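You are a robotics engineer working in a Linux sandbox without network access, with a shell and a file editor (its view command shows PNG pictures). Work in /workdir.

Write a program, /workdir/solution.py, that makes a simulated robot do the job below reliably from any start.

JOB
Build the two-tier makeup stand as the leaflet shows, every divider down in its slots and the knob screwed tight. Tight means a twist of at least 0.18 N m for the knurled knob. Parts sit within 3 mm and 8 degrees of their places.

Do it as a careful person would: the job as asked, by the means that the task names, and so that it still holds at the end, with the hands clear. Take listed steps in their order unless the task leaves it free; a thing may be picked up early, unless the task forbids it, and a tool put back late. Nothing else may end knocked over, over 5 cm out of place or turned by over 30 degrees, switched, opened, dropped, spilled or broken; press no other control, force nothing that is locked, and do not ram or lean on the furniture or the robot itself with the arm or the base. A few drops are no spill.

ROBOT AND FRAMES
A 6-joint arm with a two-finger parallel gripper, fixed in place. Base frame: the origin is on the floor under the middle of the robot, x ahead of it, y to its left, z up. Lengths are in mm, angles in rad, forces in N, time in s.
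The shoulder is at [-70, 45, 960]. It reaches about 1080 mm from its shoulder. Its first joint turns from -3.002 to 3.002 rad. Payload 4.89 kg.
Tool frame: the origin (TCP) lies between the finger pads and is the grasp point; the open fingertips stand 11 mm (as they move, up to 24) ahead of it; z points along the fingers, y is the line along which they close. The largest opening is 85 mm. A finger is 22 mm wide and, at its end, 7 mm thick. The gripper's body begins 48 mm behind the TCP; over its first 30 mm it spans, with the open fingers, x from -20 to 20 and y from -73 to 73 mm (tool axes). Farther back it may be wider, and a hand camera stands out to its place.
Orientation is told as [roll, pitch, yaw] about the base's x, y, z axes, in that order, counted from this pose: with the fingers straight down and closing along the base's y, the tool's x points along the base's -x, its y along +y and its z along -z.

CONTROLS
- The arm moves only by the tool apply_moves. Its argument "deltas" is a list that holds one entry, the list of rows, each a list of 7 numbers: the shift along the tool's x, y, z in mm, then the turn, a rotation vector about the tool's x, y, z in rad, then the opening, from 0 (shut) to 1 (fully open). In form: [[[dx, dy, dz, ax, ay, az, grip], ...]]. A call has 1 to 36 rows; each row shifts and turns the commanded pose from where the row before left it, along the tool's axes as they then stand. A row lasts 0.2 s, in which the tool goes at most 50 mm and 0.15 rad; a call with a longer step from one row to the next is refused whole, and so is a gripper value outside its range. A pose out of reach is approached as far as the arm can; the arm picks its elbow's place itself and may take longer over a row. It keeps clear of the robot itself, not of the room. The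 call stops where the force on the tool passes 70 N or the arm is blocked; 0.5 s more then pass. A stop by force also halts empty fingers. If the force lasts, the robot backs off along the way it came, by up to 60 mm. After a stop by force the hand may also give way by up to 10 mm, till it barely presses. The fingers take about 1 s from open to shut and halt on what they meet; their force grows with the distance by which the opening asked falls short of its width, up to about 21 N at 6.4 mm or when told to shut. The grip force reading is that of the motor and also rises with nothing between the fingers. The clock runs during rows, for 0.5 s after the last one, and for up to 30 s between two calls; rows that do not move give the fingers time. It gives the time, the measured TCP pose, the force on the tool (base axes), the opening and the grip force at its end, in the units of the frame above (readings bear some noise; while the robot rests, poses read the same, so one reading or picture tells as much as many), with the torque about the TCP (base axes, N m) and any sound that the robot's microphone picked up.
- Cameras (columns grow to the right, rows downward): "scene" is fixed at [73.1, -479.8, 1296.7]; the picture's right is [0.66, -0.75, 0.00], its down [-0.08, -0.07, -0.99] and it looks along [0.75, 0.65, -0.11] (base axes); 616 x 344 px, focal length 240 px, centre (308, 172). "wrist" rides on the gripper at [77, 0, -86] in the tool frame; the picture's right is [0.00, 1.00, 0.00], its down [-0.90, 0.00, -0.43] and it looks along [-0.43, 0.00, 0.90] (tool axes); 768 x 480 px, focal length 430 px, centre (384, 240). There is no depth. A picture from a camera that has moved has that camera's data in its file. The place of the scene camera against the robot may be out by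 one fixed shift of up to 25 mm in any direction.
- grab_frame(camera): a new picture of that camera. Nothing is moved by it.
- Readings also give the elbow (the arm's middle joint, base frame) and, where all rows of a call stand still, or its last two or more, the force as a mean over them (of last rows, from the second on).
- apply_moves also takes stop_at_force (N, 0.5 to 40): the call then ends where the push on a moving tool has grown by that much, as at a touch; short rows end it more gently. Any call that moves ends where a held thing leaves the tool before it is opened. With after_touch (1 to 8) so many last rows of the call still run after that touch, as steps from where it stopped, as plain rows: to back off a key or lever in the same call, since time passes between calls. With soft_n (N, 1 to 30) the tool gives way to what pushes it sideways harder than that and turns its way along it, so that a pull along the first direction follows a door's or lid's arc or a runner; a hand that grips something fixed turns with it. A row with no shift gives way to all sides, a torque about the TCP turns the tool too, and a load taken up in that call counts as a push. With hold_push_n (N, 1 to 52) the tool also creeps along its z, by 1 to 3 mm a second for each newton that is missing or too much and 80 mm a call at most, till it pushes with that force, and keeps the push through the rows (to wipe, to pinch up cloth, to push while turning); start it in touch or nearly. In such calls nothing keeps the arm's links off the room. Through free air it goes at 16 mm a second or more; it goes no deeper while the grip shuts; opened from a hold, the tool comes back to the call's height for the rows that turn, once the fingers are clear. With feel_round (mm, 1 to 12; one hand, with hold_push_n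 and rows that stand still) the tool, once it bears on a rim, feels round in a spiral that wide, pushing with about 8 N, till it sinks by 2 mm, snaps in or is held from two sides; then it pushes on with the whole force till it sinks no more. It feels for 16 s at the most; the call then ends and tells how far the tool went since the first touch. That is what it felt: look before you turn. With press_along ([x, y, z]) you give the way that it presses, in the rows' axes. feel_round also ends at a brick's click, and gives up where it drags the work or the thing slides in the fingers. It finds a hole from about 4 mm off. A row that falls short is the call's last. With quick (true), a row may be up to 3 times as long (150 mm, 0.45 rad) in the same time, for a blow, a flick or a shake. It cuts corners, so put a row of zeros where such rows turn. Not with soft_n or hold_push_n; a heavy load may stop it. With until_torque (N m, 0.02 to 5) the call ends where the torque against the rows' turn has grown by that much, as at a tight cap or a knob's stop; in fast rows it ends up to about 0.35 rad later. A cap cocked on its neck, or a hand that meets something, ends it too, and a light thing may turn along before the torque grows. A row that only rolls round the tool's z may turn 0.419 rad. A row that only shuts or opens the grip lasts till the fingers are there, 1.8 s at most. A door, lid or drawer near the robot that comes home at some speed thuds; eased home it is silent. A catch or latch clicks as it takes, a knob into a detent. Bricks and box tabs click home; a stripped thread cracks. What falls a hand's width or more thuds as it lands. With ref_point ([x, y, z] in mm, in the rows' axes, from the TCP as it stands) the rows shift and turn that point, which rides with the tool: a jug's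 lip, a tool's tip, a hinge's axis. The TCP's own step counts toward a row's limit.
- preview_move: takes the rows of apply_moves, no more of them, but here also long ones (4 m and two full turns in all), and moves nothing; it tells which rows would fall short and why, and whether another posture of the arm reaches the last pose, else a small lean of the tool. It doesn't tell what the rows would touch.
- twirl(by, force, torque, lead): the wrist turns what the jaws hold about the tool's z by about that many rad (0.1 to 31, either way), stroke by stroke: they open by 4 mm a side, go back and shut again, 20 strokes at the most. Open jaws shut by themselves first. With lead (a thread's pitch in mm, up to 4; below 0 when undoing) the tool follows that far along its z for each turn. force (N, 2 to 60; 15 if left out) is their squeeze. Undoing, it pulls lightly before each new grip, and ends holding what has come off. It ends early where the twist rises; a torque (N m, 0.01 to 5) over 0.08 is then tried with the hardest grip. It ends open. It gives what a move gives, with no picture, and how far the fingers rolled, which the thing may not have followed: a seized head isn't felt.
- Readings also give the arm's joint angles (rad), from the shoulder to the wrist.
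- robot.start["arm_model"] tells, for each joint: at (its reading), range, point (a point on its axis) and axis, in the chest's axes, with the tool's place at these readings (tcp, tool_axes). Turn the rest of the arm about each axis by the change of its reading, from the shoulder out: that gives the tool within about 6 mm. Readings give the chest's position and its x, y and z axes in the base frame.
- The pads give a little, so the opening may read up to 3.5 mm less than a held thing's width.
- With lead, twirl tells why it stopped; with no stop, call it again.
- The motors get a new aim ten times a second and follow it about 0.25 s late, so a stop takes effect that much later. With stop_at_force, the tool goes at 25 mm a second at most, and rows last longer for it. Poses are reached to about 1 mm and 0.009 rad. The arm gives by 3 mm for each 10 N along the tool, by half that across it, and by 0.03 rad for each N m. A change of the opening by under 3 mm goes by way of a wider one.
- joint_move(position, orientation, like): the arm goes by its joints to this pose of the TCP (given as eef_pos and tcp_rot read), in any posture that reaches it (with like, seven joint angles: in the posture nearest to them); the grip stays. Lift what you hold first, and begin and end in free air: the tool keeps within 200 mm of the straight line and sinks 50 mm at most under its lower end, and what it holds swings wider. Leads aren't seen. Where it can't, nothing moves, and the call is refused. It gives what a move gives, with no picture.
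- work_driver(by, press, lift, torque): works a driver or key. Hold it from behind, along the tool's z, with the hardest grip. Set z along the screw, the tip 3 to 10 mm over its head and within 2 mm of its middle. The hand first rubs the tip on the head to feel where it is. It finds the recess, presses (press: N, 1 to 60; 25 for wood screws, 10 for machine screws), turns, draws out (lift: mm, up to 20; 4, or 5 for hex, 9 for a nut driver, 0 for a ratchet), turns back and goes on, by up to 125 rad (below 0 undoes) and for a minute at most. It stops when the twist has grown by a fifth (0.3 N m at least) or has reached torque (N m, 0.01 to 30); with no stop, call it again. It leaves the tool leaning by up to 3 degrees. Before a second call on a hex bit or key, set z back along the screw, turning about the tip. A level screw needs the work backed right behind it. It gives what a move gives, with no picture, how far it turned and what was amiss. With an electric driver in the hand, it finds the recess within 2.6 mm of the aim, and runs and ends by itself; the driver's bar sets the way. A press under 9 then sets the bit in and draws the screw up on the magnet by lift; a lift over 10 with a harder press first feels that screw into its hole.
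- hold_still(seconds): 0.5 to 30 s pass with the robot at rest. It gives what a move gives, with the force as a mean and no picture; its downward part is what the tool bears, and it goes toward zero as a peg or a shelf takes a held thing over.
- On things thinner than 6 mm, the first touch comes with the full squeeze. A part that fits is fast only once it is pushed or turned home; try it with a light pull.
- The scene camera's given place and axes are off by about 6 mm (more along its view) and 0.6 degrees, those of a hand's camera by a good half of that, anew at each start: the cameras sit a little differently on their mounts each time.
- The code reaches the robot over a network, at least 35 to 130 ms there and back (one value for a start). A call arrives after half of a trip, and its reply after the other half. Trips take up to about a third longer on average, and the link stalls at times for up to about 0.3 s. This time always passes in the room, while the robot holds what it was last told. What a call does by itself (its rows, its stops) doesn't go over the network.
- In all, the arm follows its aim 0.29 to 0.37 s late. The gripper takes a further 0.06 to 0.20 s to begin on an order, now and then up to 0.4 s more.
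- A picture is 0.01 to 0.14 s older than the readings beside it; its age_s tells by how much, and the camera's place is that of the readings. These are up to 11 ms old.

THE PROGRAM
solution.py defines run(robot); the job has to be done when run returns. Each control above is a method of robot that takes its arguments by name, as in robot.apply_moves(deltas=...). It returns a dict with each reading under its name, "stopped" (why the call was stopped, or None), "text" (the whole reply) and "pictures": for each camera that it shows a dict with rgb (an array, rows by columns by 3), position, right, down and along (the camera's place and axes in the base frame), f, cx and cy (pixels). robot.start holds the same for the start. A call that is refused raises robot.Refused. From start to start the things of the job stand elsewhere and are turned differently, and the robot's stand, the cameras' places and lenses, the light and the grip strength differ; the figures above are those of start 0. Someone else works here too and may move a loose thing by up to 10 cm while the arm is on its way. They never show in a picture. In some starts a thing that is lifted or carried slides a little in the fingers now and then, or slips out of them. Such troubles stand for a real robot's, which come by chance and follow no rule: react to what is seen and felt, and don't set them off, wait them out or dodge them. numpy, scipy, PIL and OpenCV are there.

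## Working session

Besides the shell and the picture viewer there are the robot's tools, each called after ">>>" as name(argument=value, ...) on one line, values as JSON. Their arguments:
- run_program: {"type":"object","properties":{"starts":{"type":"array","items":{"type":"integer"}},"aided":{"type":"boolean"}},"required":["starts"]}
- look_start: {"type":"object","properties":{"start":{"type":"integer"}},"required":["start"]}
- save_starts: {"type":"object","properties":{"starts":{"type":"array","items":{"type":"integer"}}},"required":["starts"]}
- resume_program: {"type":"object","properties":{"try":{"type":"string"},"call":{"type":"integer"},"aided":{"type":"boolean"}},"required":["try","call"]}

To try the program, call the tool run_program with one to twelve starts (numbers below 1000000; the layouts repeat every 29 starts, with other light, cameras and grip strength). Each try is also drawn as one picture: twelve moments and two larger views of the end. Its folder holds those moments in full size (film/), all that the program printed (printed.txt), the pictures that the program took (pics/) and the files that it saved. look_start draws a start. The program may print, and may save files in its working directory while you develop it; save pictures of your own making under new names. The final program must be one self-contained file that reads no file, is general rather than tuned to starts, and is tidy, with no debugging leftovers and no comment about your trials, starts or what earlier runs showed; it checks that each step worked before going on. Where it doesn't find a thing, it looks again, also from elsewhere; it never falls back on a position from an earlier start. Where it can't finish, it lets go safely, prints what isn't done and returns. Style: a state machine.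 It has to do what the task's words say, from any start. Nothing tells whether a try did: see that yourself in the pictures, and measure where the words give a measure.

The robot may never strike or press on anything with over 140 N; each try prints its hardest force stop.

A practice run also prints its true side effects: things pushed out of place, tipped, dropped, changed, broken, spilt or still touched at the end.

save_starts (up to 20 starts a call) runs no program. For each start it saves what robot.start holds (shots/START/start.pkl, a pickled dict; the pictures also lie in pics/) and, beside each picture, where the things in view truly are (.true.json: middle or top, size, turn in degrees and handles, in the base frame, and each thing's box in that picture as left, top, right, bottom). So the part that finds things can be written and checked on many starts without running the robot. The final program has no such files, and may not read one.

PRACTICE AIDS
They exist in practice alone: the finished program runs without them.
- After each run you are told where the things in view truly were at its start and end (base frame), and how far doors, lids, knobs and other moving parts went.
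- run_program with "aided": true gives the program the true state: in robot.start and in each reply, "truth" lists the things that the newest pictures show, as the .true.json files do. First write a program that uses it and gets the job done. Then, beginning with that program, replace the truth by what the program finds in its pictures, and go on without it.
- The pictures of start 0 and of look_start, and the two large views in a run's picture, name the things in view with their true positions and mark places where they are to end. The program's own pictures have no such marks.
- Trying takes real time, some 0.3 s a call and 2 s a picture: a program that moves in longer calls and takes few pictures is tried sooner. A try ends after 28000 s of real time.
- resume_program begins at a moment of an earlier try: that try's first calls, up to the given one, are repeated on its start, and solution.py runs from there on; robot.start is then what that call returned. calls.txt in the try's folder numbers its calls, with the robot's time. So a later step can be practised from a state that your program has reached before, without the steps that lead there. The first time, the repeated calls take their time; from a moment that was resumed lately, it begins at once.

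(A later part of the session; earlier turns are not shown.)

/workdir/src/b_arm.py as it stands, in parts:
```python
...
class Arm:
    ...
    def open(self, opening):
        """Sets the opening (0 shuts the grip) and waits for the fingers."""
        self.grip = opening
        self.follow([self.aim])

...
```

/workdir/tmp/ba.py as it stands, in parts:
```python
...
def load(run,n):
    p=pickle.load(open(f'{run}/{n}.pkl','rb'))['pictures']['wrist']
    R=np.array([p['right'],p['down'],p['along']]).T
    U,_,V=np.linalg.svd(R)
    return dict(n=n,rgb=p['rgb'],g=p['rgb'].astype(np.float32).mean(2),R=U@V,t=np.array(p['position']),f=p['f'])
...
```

```bash
cd /workdir && cat tmp/test1.py && cat tmp/ba.py && cat tmp/mk.py
```

```text
import numpy as np, pickle, os
from scipy.spatial.transform import Rotation as Rot
np.set_printoptions(precision=2,suppress=True)
R0=np.diag([-1.,1,-1])
CAM=np.array([77.,0,-86]); CAL=np.array([-0.431,0,0.9024])
def Rof(rpy): return Rot.from_euler('xyz',rpy).as_matrix()@R0
def rpy(R): return Rot.from_matrix(R@R0.T).as_euler('xyz')
def tip(w): return -33+np.sqrt(57.5**2-(w/2-5.6)**2)
def d(a): return np.array([np.cos(a),np.sin(a),0])
def look(target,dist,az,el):
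    tilt=np.pi/2-el-np.arcsin(0.431)
    R=Rof([0,-tilt,az])
    return np.array(target)-R@CAL*dist-R@CAM,R
STD=('clock','eef_pos','tcp_rot','ft_force','moment','opening','grasp_force','joint angles','elbow','chest position','chest axes','mean force')
class A:
    def __init__(s,robot):
        s.r=robot; s.last=robot.start; s.g=1.0; s.p,s.R=s.pose(); s.T={}; s.note(robot.start['truth']); s.log=open('log.txt','w')
    def pr(s,*a): print(*a,file=s.log,flush=True)
    def note(s,tr):
        T={}
        for t in tr: T.setdefault(t['name'],[]).append((np.array(t['centre']),np.radians(t['yaw']),t.get('tilt')))
        s.T.update(T)
    def pose(s): return np.array(s.last['eef_pos'],float),Rof(s.last['tcp_rot'])
    def go(s,p,R=None,w=None,step=35,tag='',hold=0,**kw):
        if w is not None: s.g=w/85
        if R is None: R=s.R
        p=np.array(p,float); p0=s.p
        rv=Rot.from_matrix(s.R.T@R).as_rotvec()
        n=int(max(1,np.ceil(np.linalg.norm(p-s.p)/step),np.ceil(np.linalg.norm(rv)/0.14)))
        rows=[]
        for i in range(n):
            Ri=s.R@Rot.from_rotvec(rv*i/n).as_matrix()
            rows.append(list(Ri.T@(p-s.p)/n)+list(rv/n)+[s.g])
        rows+=[[0]*6+[s.g]]*hold
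        while rows:
            s.last=s.r.apply_moves(deltas=[[[float(x) for x in r] for r in rows[:36]]],**kw); rows=rows[36:]
            if s.last['stopped']: break
        s.p,s.R=p,R
        m=s.last
        extra=[l for l in m['text'].split('\n') if l.split(':')[0] not in STD and not l.startswith('joints allow')]
        if tag or m['stopped']: s.pr('%.0f'%m['clock'],tag,p,'err',s.pose()[0]-p,'F',m.get('mean force',m['ft_force']),'M',m['moment'],'w',m['opening'],m['grasp_force'],m['stopped'],extra)
        if m['stopped'] and np.linalg.norm(p-p0)>0:
            u=(p-p0)/np.linalg.norm(p-p0); s.p=p0+u*((s.pose()[0]-p0)@u)
    def z(s,z,**kw): s.go([s.p[0],s.p[1],z],**kw)
    def yaw(s): return rpy(s.R)[2]
    def over(s,xy,yaw,z,w=None):
        s.z(max(z,s.p[2]))
        y0=s.yaw();y0=(y0-0.7+np.pi)%(2*np.pi)-np.pi+0.7
        if abs(yaw-y0)>2.5: s.go(s.p,Rof([0,0,(yaw+y0)/2]))
        s.go([xy[0],xy[1],s.p[2]],Rof([0,0,yaw]),w=w)
    def grip(s,w,tag='grip'): s.go(s.p,w=w,tag=tag)
    def snap(s,name):
        r=s.r.grab_frame(camera='wrist'); r['state']=dict(s.last); s.note(r['truth'])
        pickle.dump(r,open(name+'.pkl','wb'))
    def tr(s,name): s.pr('      truth',name,[(c.tolist(),round(np.degrees(y)),t) for c,y,t in s.T[name]])
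def near(a,ref,per): return (a-ref+per/2)%per-per/2+ref
def run(robot):
    a=A(robot); T=a.T
    def base(): return T['stand base'][0][0]*[1,1,0],T['stand base'][0][1]
    def views(tag,azs=(0.7,2.2),z=790,dist=230):
        for k,az in enumerate(azs):
            p,R=look(base()[0]+[0,0,z],dist,az,np.radians(64.5))
            a.over(p,az,p[2]);a.z(p[2],hold=1);a.snap(f'{tag}{k}')
    views('cal',(0.7,2.2,-0.8),790,260)
    B,by=base()
    p,R=look(B+[0,0,790],260,0.7,np.radians(90));a.over(p,0.7,p[2]);a.go(p,R,hold=1);a.snap('cal3')
    p,R=look(B+[0,0,790],290,0.7,np.radians(45));a.go(p,R,hold=1);a.snap('cal4')
    a.pr(robot.preview_move(deltas=[[[0,0,0,0,0,0,1]]])['text'])
    def pick(name,where,ztip,w,wopen):
        z=ztip+tip(w)
        c,yaw=where(); a.over(c,yaw,930,w=wopen); a.z(z+60,hold=1);a.snap(name+'_hov')
        c,yaw=where(); a.go([c[0],c[1],z+40],Rof([0,0,yaw]))
        a.z(z+6,step=5,stop_at_force=5); a.z(z,step=1,hold=3,tag=name+' down',stop_at_force=5); a.snap(name+'_open')
        a.grip(0); a.snap(name+'_shut')
        a.z(a.p[2]+20,step=4,hold=5,tag='lifted',stop_at_force=15)
        return z
    def round_(n,off=np.pi/4): return lambda:(T[n][0][0],near(T[n][0][1]+off,0.7,np.pi/2))
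    def onpost(name,n,z0,zseat,wrel,zmin=0):
        B,by=base(); ty=near(by+np.pi/4,0.7,np.pi/2)
        a.over(B,ty,z0+900); a.z(z0+900,hold=1); a.snap(name+'_far');a.tr(n); B,by=base(); a.go(B+[0,0,z0+885],step=1.5,hold=3,tag='over');a.snap(name+'_pre');a.tr(n)
        a.z(max(z0+zseat+6,zmin),step=2,hold=3,tag=name+' in',stop_at_force=6);a.snap(name+'_in')
        a.z(max(z0+zseat-3,zmin),step=1,hold=3,tag=name+' seat',stop_at_force=4);a.pr('seat',a.pose()[0][2]-z0);a.snap(name+'_seat')
        if wrel: a.grip(wrel); a.snap(name+'_rel');a.tr(n);a.tr('stand base')
    z0=pick('th',round_('tall hub'),802-15,38,60)-740
    onpost('th','tall hub',z0,756,50,zmin=829)
    views('hub',z=800,dist=230)
    def divider(name,n,L,H,k,ztop_hub,zfloor,probe):
        B,by=base()
        ang=by+k*np.pi/2; ty=near(ang,0.7,np.pi); sgn=np.sign(np.cos(ty-ang))
        off=-12 if L>70 else -2
        def where():
            c,y,_=[t for t in T[n] if abs(t[0][2]-746-H/2)<3][0]; y=near(y,0.7,np.pi)
            return c+d(y)*off*sgn,y
        allv=list(T[n]) if k==0 else None
        if k==0: T[n+'0']=[t for t in allv]
        c,y,_=T[n+'0'][k]; y=near(y,0.7,np.pi)
        z0=pick(name,lambda:(c+d(y)*off*sgn,y),746+H-20,4,22)-746
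        tgt=B+d(ang)*(11.5+L/2+off)
        a.over(tgt,ty,z0+900); a.z(z0+ztop_hub+12); a.z(z0+ztop_hub+2,step=1,hold=3,tag='over');a.snap(name+'_pre');a.tr(n)
        side=d(ty+np.pi/2)
        for i,o in enumerate(probe+[0,.5,-.5,1,-1,0,.5,-.5,1,-1,0,0]):
            a.go(tgt+side*o+[0,0,z0+ztop_hub+1.5],step=1)
            l0=(a.pose()[0]-tgt)@side
            a.z(z0+ztop_hub-3,step=1,stop_at_force=2.5,hold=2)
            p=a.pose()[0]; a.pr('   try',o,'lat %.2f -> %.2f rad %.2f z %.2f'%(l0,(p-tgt)@side,(p-tgt)@d(ang),p[2]-z0-ztop_hub),a.last.get('mean force',a.last['ft_force']),a.last['moment'])
            if i>=len(probe) and not a.last['stopped'] and a.last['ft_force'][2]<2.5: break
            a.z(z0+ztop_hub+1.5,step=2)
        else:
            a.snap(name+'_fail'); raise SystemExit('no slot')
        a.snap(name+'_in')
        a.z(z0+zfloor+18,step=4,hold=3,stop_at_force=6,tag='mid')
        a.z(z0+zfloor-3,step=1.5,hold=3,stop_at_force=6,tag='seat'); a.pr('floor',a.pose()[0][2]-z0)
        a.snap(name+'_seat');a.grip(18);a.z(a.p[2]+30,step=5);a.z(940,hold=1);a.snap(name+'_up');a.tr(n);a.tr('stand base')
    try:
        for k in range(4): divider('td%d'%k,'tall divider',82,60,k,818,756,[-1.5,-1,-.5,0,.5,1,1.5] if k==0 else [])
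        a.grip(85);views('tds',z=800,dist=230)
        z0=pick('ut',round_('upper tier'),747,22,44)-740
        onpost('ut','upper tier',z0,818,36)
        a.z(940);a.grip(85);views('tier',(0.7,),z=830,dist=210)
        z0=pick('sh',round_('short hub'),770-20,38,60)-740
        onpost('sh','short hub',z0,835,52)
        a.z(940);a.grip(85);views('shub',z=850,dist=190)
        for k in range(4): divider('sd%d'%k,'short divider',60,40,k,865,823,[])
        a.grip(85);views('sds',z=850,dist=190)
        z0=pick('di',round_('top disc'),742,50,70)-740
        onpost('di','top disc',z0,865,62)
        a.z(940);a.grip(85);views('disc',(0.7,),z=860,dist=180)
        z0=pick('kn',round_('knurled knob'),748,30,50)-740
        onpost('kn','knurled knob',z0,874,0)
        for i in range(4):
            a.last=robot.twirl(by=20,force=15,torque=0.25,lead=1.25);a.pr(a.last['text'],{k:v for k,v in a.last.items() if k not in STD and k not in('text','truth','pictures')});a.snap('tw%d'%i);a.tr('knurled knob');a.tr('stand base')
            if a.last['stopped']:break
        a.p,a.R=a.pose();a.g=a.last['opening']/85
        a.z(940);a.grip(85);views('end',z=860,dist=200)
    except SystemExit as e: print(e)
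import pickle,numpy as np,cv2
from scipy.spatial.transform import Rotation as Rot
from scipy.optimize import least_squares
from scipy.ndimage import map_coordinates,gaussian_filter1d
from PIL import Image
np.set_printoptions(precision=3,suppress=True,linewidth=200)
def load(run,n):
    p=pickle.load(open(f'{run}/{n}.pkl','rb'))['pictures']['wrist']
    R=np.array([p['right'],p['down'],p['along']]).T
    U,_,V=np.linalg.svd(R)
    return dict(n=n,rgb=p['rgb'],g=p['rgb'].astype(np.float32).mean(2),R=U@V,t=np.array(p['position']),f=p['f'])
def proj(v,cal,P):
    R=v['R']@Rot.from_rotvec(cal[3:6]*1e-3).as_matrix(); t=v['t']+v['R']@cal[:3]
    q=(P-t)@R; x=q[:,:2]/q[:,2:]
    x=x*(1+cal[7]*1e-2*(x**2).sum(1,keepdims=True))
    return x*(v['f']+cal[6])+[383.5+cal[8],239.5+cal[9]]
def ray(v,cal,uv):
    R=v['R']@Rot.from_rotvec(cal[3:6]*1e-3).as_matrix(); t=v['t']+v['R']@cal[:3]
    x=(np.atleast_2d(uv)-[383.5+cal[8],239.5+cal[9]])/(v['f']+cal[6]); x0=x.copy()
    for i in range(5): x=x0/(1+cal[7]*1e-2*(x**2).sum(1,keepdims=True))
    return t,np.c_[x,np.ones(len(x))]@R.T
def circ(c,r,a): return np.c_[c[0]+r*np.cos(a),c[1]+r*np.sin(a),c[2]+0*a]
def search(v,uv,n,w,pol=-1):
    s=np.arange(-w-2,w+2.01,0.25)
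    P=uv[:,None]+n[:,None]*s[None,:,None]
    I=map_coordinates(v['g'],[P[...,1],P[...,0]],order=3,mode='nearest')
    G=pol*gaussian_filter1d(I,2,axis=1,order=1)*4
    G[:,:8]=0;G[:,-8:]=0
    k=G.argmax(1).clip(1,len(s)-2);i=np.arange(len(k));a,b,c=G[i,k-1],G[i,k],G[i,k+1]
    d=s[k]+0.25*0.5*(a-c)/np.minimum(a-2*b+c,-1e-6)
    ok=(b>10)&(uv[:,0]>8)&(uv[:,0]<760)&(uv[:,1]>8)&(uv[:,1]<472)&(np.abs(d)<w-0.3)
    ok&=~((uv[:,1]>295)&((uv[:,0]<240)|(uv[:,0]>505)))
    return uv+n*d[:,None],ok
if __name__=='__main__':
    run='runs/005_start2'
    objs={'base':([309,590,772,97],['b%d'%i for i in range(8)]+['p0','p1','r0','r1','r2','g0']),
          'tier':([570,337,758,76],['u0','u1','u2','u3'])}
    V={n:load(run,n) for o in objs.values() for n in o[1]}
    for free in ([0,1,2,3,4,5],[0,1,2,3,4,5,6],[0,1,2,3,4,5,6,7],list(range(10))):
        cal=np.zeros(10); X=np.array([o[0] for o in objs.values()],float)
        A=np.linspace(0,2*np.pi,180,endpoint=False)
        for w in (16,10,6,3,2,2):
            obs=[]
            for k,(nm,o) in enumerate(objs.items()):
                for n in o[1]:
                    v=V[n];uv=proj(v,cal,circ(X[k],X[k][3],A));t=proj(v,cal,circ(X[k],X[k][3],A+1e-3))-uv
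                    nn=np.c_[t[:,1],-t[:,0]];nn/=np.linalg.norm(nn,axis=1,keepdims=True)
                    o2=proj(v,cal,circ(X[k],X[k][3]+1,A))-uv;nn*=np.sign((nn*o2).sum(1))[:,None]
                    m,ok=search(v,uv,nn,w)
                    if w<=3: # silhouette side only
                        ok&=((v['t'][:2]-X[k][:2])@np.array([np.cos(A),np.sin(A)]))<X[k][3]
                    obs.append((k,v,A[ok],m[ok],nn[ok]))
            def res(x,split=False):
                c=cal.copy();c[free]=x[:len(free)];Y=x[len(free):].reshape(-1,4)
                r=[((proj(v,c,circ(Y[k],Y[k][3],a))-m)*nn).sum(1) for k,v,a,m,nn in obs]
                return r if split else np.concatenate(r)
            s=least_squares(res,np.r_[cal[free],X.ravel()],loss='cauchy',f_scale=w/6)
            cal[free]=s.x[:len(free)];X=s.x[len(free):].reshape(-1,4)
        print(cal,X,np.sqrt(np.mean(s.fun**2)),np.median(abs(s.fun)))
        print([(o[1]['n'],len(r),round(float(np.std(r)),2),round(float(np.mean(r)),2)) for o,r in zip(obs,res(s.x,True))])
        print(np.sqrt(np.diag(np.linalg.inv(s.jac.T@s.jac)))*0.2)
import pickle,numpy as np,cv2,sys
from PIL import Image
# usage: mk.py run out cols crop(x0,y0,x1,y1) scale names...
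run,out,cols,crop,sc=sys.argv[1:6]; cols=int(cols); sc=float(sc); x0,y0,x1,y1=map(int,crop.split(','))
ims=[]
for n in sys.argv[6:]:
    if n[0].isdigit(): a=np.array(Image.open(f'{run}/pics/{int(n):03d}_wrist.png').convert('RGB'))
    else: a=pickle.load(open(f'{run}/{n}.pkl','rb'))['pictures']['wrist']['rgb']
    a=cv2.resize(a[y0:y1,x0:x1],None,fx=sc,fy=sc,interpolation=cv2.INTER_CUBIC if sc>1 else cv2.INTER_AREA).copy();cv2.putText(a,n,(5,20),0,0.7,(255,0,0),2);ims.append(a)
while len(ims)%cols: ims.append(ims[0]*0)
Image.fromarray(np.vstack([np.hstack(ims[i:i+cols]) for i in range(0,len(ims),cols)])).save(out)
```

```bash
cd /workdir && python3 tmp/mk.py runs/015_start60 tmp/a.png 2 0,0,768,480 1 sur0 sur1 sur2 sur3 cal0 cal3 && python3 tmp/mk.py runs/015_start60 tmp/b.png 2 0,0,768,480 1 tall_hub short_hub upper_tier top_disc tall_divider short_divider; ls runs/015_start60; python3 -c "
import pickle
r=pickle.load(open('runs/015_start60/sur1.pkl','rb'));print(r.keys());print(r['truth']);print({k:v for k,v in r['pictures']['wrist'].items() if k!='rgb'})"
```

```text
cal0.pkl
cal1.pkl
cal2.pkl
cal3.pkl
cal4.pkl
calls.txt
film
film.png
knurled_knob.pkl
log.txt
pics
printed.txt
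short_divider.pkl
short_hub.pkl
solution.py
sur0.pkl
sur1.pkl
sur2.pkl
sur3.pkl
tall_divider.pkl
tall_hub.pkl
top_disc.pkl
upper_tier.pkl
dict_keys(['stopped', 'text', 'taken', 'truth', 'pictures', 'state'])
[{'name': 'stand base', 'centre': [309.0, 590.0, 811.0], 'size': [196.0, 196.0, 142.0], 'yaw': -64.0, 'tilt': 0, 'foot_top_z': [740.0, 882.0]}, {'name': 'tall hub', 'centre': [435.0, 706.0, 771.0], 'size': [38.0, 38.0, 62.0], 'yaw': 81.0, 'tilt': 0, 'foot_top_z': [740.0, 802.0]}, {'name': 'short hub', 'centre': [427.0, 413.0, 755.0], 'size': [38.0, 38.0, 30.0], 'yaw': -140.0, 'tilt': 0, 'foot_top_z': [740.0, 770.0]}, {'name': 'upper tier', 'centre': [570.0, 338.0, 749.0], 'size': [152.0, 152.0, 18.0], 'yaw': 89.0, 'tilt': 0, 'foot_top_z': [740.0, 758.0]}, {'name': 'tall divider', 'centre': [192.0, 918.0, 776.0], 'size': [82.0, 4.0, 60.0], 'yaw': 53.0, 'tilt': 0, 'foot_top_z': [746.0, 806.0]}, {'name': 'tall divider', 'centre': [221.0, 896.0, 776.0], 'size': [82.0, 4.0, 60.0], 'yaw': 53.0, 'tilt': 0, 'foot_top_z': [746.0, 806.0]}, {'name': 'tall divider', 'centre': [250.0, 874.0, 776.0], 'size': [82.0, 4.0, 60.0], 'yaw': 53.0, 'tilt': 0, 'foot_top_z': [746.0, 806.0]}, {'name': 'tall divider', 'centre': [279.0, 853.0, 776.0], 'size': [82.0, 4.0, 60.0], 'yaw': 53.0, 'tilt': 0, 'foot_top_z': [746.0, 806.0]}, {'name': 'short divider', 'centre': [632.0, 578.0, 766.0], 'size': [60.0, 4.0, 40.0], 'yaw': 39.0, 'tilt': 0, 'foot_top_z': [746.0, 786.0]}, {'name': 'short divider', 'centre': [655.0, 550.0, 766.0], 'size': [60.0, 4.0, 40.0], 'yaw': 39.0, 'tilt': 0, 'foot_top_z': [746.0, 786.0]}, {'name': 'short divider', 'centre': [678.0, 523.0, 766.0], 'size': [60.0, 4.0, 40.0], 'yaw': 39.0, 'tilt': 0, 'foot_top_z': [746.0, 786.0]}, {'name': 'short divider', 'centre': [700.0, 495.0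, 766.0], 'size': [60.0, 4.0, 40.0], 'yaw': 39.0, 'tilt': 0, 'foot_top_z': [746.0, 786.0]}, {'name': 'top disc', 'centre': [78.0, 852.0, 744.0], 'size': [50.0, 50.0, 9.0], 'yaw': 143.0, 'tilt': 0, 'foot_top_z': [740.0, 749.0]}, {'name': 'knurled knob', 'centre': [57.0, 639.0, 752.0], 'size': [30.0, 30.0, 25.0], 'yaw': 119.0, 'tilt': 0, 'foot_top_z': [740.0, 765.0]}, {'name': 'divider holder', 'centre': [235.0, 885.0, 749.0], 'size': [156.0, 60.0, 18.0], 'yaw': -37.0, 'tilt': 0, 'foot_top_z': [740.0, 758.0]}]
{'position': array([ 124.6,  555.3, 1191.9]), 'right': array([-0.9936,  0.1131, -0.0016]), 'down': array([0.1074, 0.9478, 0.3004]), 'along': array([ 0.0355,  0.2983, -0.9538]), 'f': 430.1, 'cx': 384.0, 'cy': 240.0, 'age_s': 0.039}
```

View /workdir/tmp/a.png

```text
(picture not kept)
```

View /workdir/tmp/b.png

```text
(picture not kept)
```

```bash
cd /workdir && ls runs/011_start10 | tr '\n' ' ' && python3 tmp/mk.py runs/011_start10 tmp/a.png 3 0,0,768,480 0.7 th_open th_shut th_pre hub0 td0_hov td0_shut td1_pre td1_seat tds0 ut_shut ut_pre tier0 && python3 tmp/mk.py runs/011_start10 tmp/b.png 3 0,0,768,480 0.7 sh_shut sh_pre shub0 sd0_shut sd2_pre sds0 di_shut di_pre disc0 kn_shut kn_pre end0
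```

```text
cal0.pkl cal1.pkl cal2.pkl cal3.pkl cal4.pkl calls.txt film film.png hub0.pkl hub1.pkl log.txt pics printed.txt sd0_hov.pkl sd0_in.pkl sd0_open.pkl sd0_pre.pkl sd0_seat.pkl sd0_shut.pkl sd0_up.pkl sd1_hov.pkl sd1_in.pkl sd1_open.pkl sd1_pre.pkl sd1_seat.pkl sd1_shut.pkl sd1_up.pkl sd2_fail.pkl sd2_hov.pkl sd2_open.pkl sd2_pre.pkl sd2_shut.pkl sh_far.pkl sh_hov.pkl sh_in.pkl sh_open.pkl sh_pre.pkl sh_rel.pkl sh_seat.pkl sh_shut.pkl shub0.pkl shub1.pkl solution.py td0_hov.pkl td0_in.pkl td0_open.pkl td0_pre.pkl td0_seat.pkl td0_shut.pkl td0_up.pkl td1_hov.pkl td1_in.pkl td1_open.pkl td1_pre.pkl td1_seat.pkl td1_shut.pkl td1_up.pkl td2_hov.pkl td2_in.pkl td2_open.pkl td2_pre.pkl td2_seat.pkl td2_shut.pkl td2_up.pkl td3_hov.pkl td3_in.pkl td3_open.pkl td3_pre.pkl td3_seat.pkl td3_shut.pkl td3_up.pkl tds0.pkl tds1.pkl th_far.pkl th_hov.pkl th_in.pkl th_open.pkl th_pre.pkl th_rel.pkl th_seat.pkl th_shut.pkl tier0.pkl ut_far.pkl ut_hov.pkl ut_in.pkl ut_open.pkl ut_pre.pkl ut_rel.pkl ut_seat.pkl ut_shut.pkl Traceback (most recent call last):
  File "/workdir/tmp/mk.py", line 8, in <module>
    else: a=pickle.load(open(f'{run}/{n}.pkl','rb'))['pictures']['wrist']['rgb']
                        ~~~~^^^^^^^^^^^^^^^^^^^^^^^
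FileNotFoundError: [Errno 2] No such file or directory: 'runs/011_start10/sds0.pkl'
```

View /workdir/tmp/a.png

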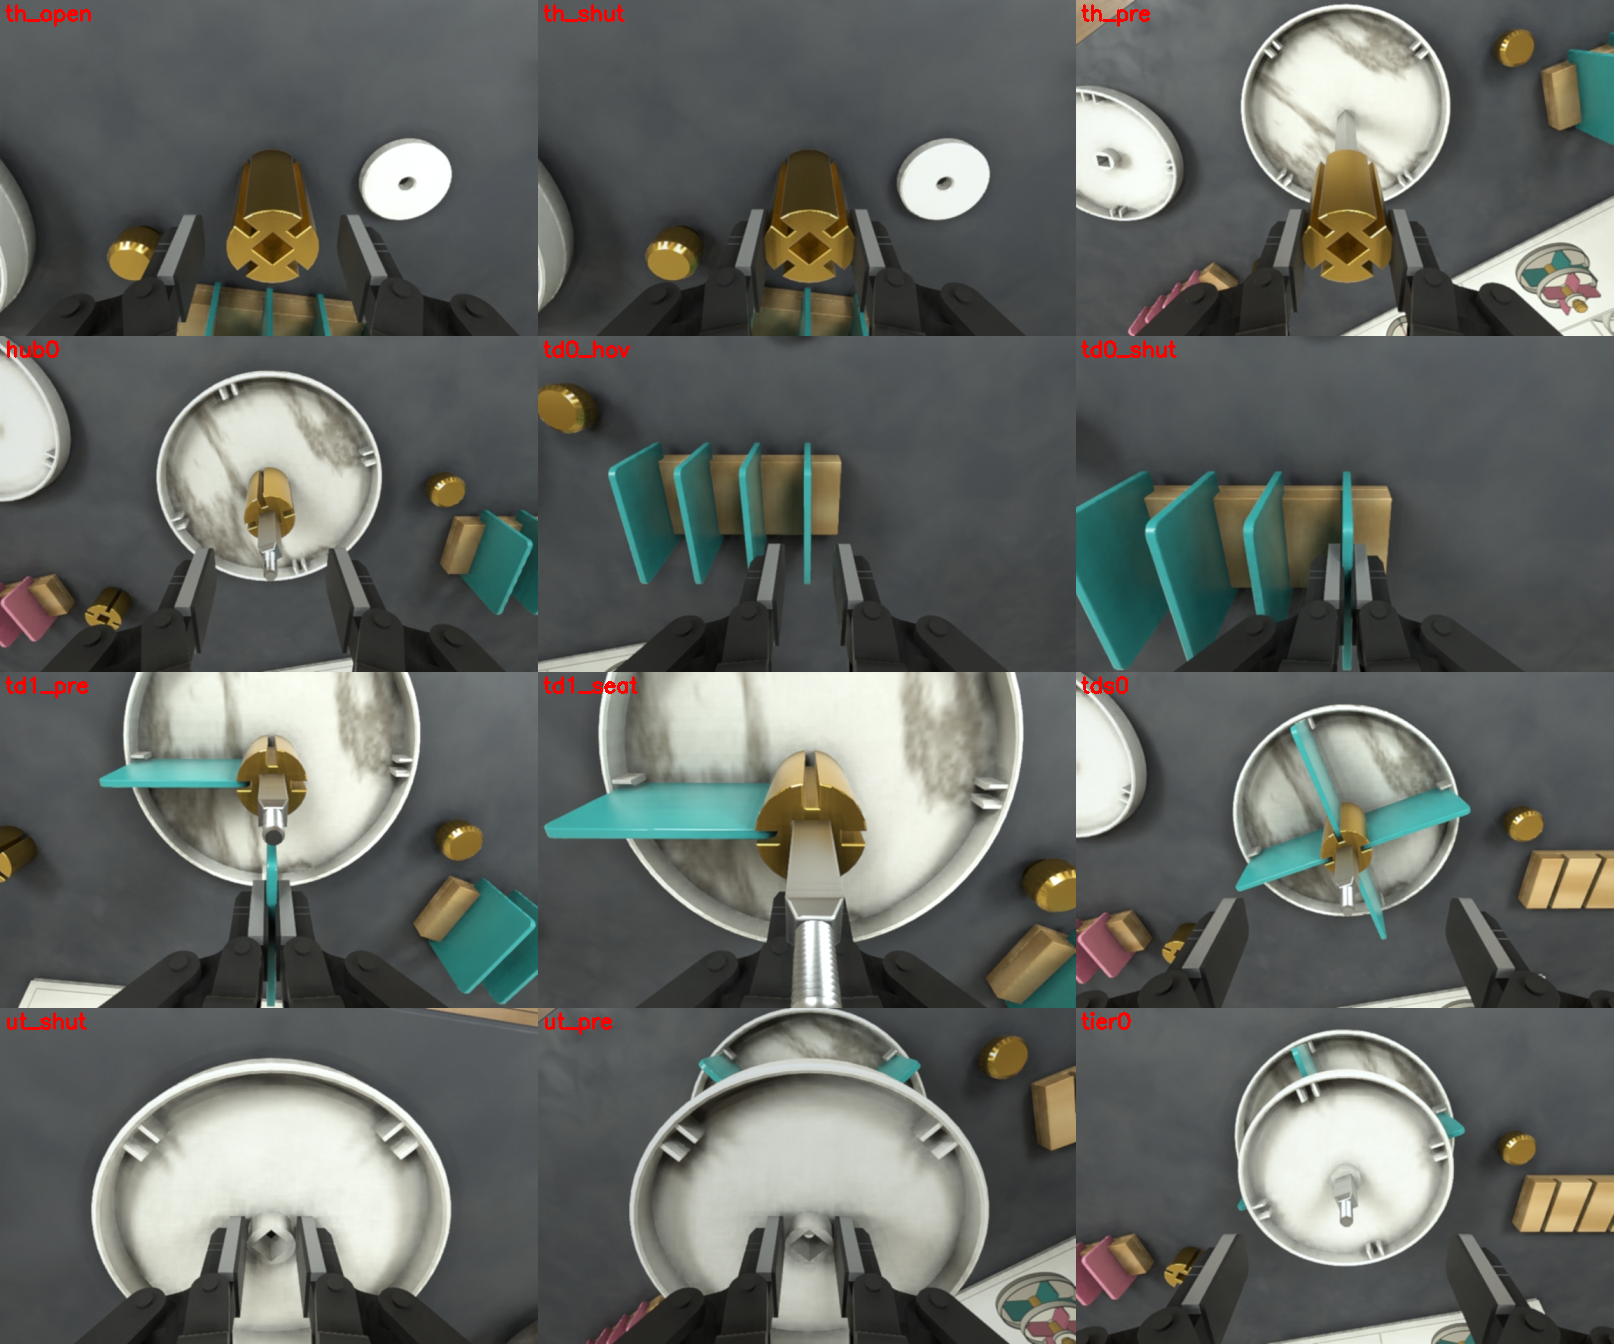

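View /workdir/tmp/b.png

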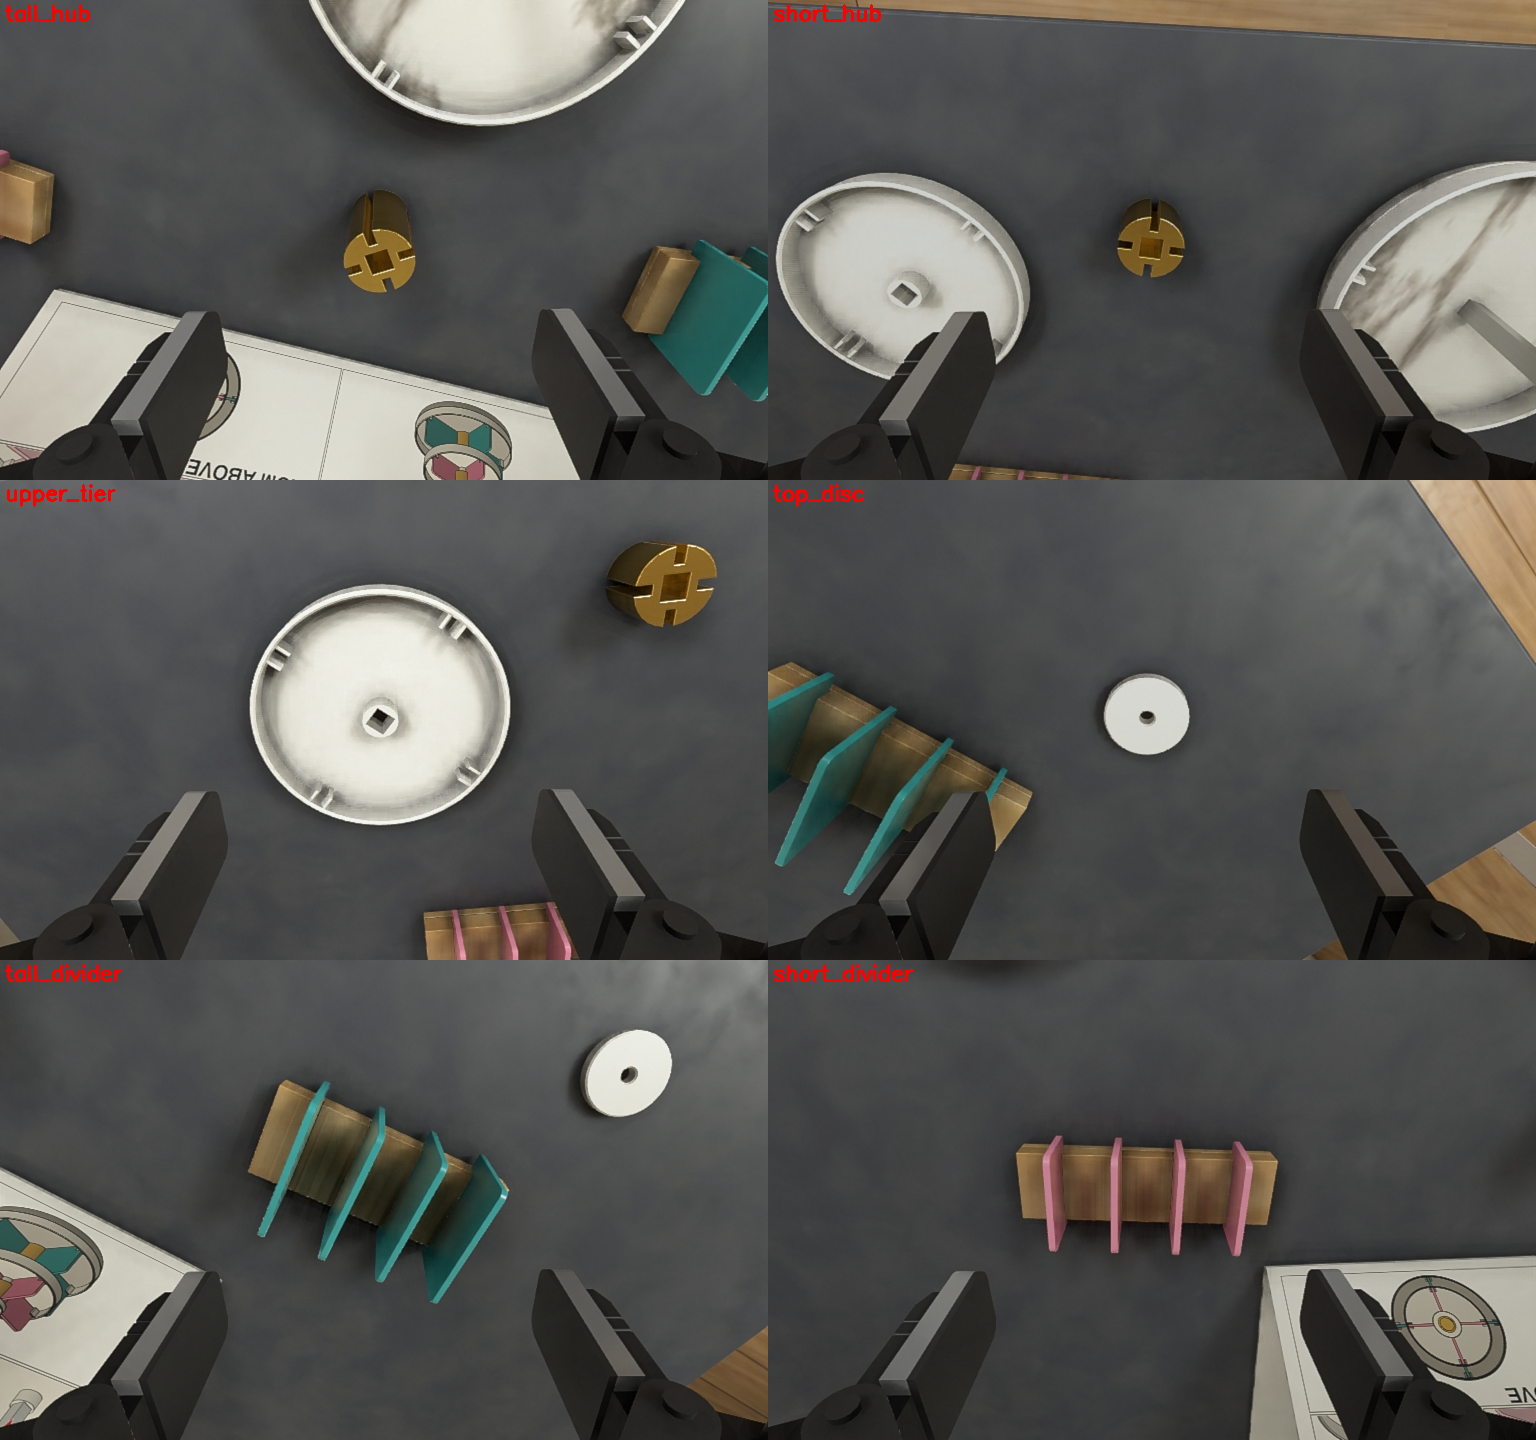

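```bash
cd /workdir && ls runs/011_start26 | grep -E "^(di|kn|end|tw|sds)" | tr '\n' ' '; ls runs/011_start13 | grep -E "^(di|kn|end|tw|sds)" | tr '\n' ' '; python3 tmp/mk.py runs/011_start13 tmp/b.png 3 0,0,768,480 0.7 sh_shut sh_pre shub0 sd0_shut sd2_pre sds0 di_shut di_pre disc0 kn_shut kn_pre end0
```

```text
di_far.pkl di_hov.pkl di_in.pkl di_open.pkl di_pre.pkl di_rel.pkl di_seat.pkl di_shut.pkl disc0.pkl end0.pkl end1.pkl kn_far.pkl kn_hov.pkl kn_in.pkl kn_open.pkl kn_pre.pkl kn_seat.pkl kn_shut.pkl sds0.pkl sds1.pkl tw0.pkl 
```

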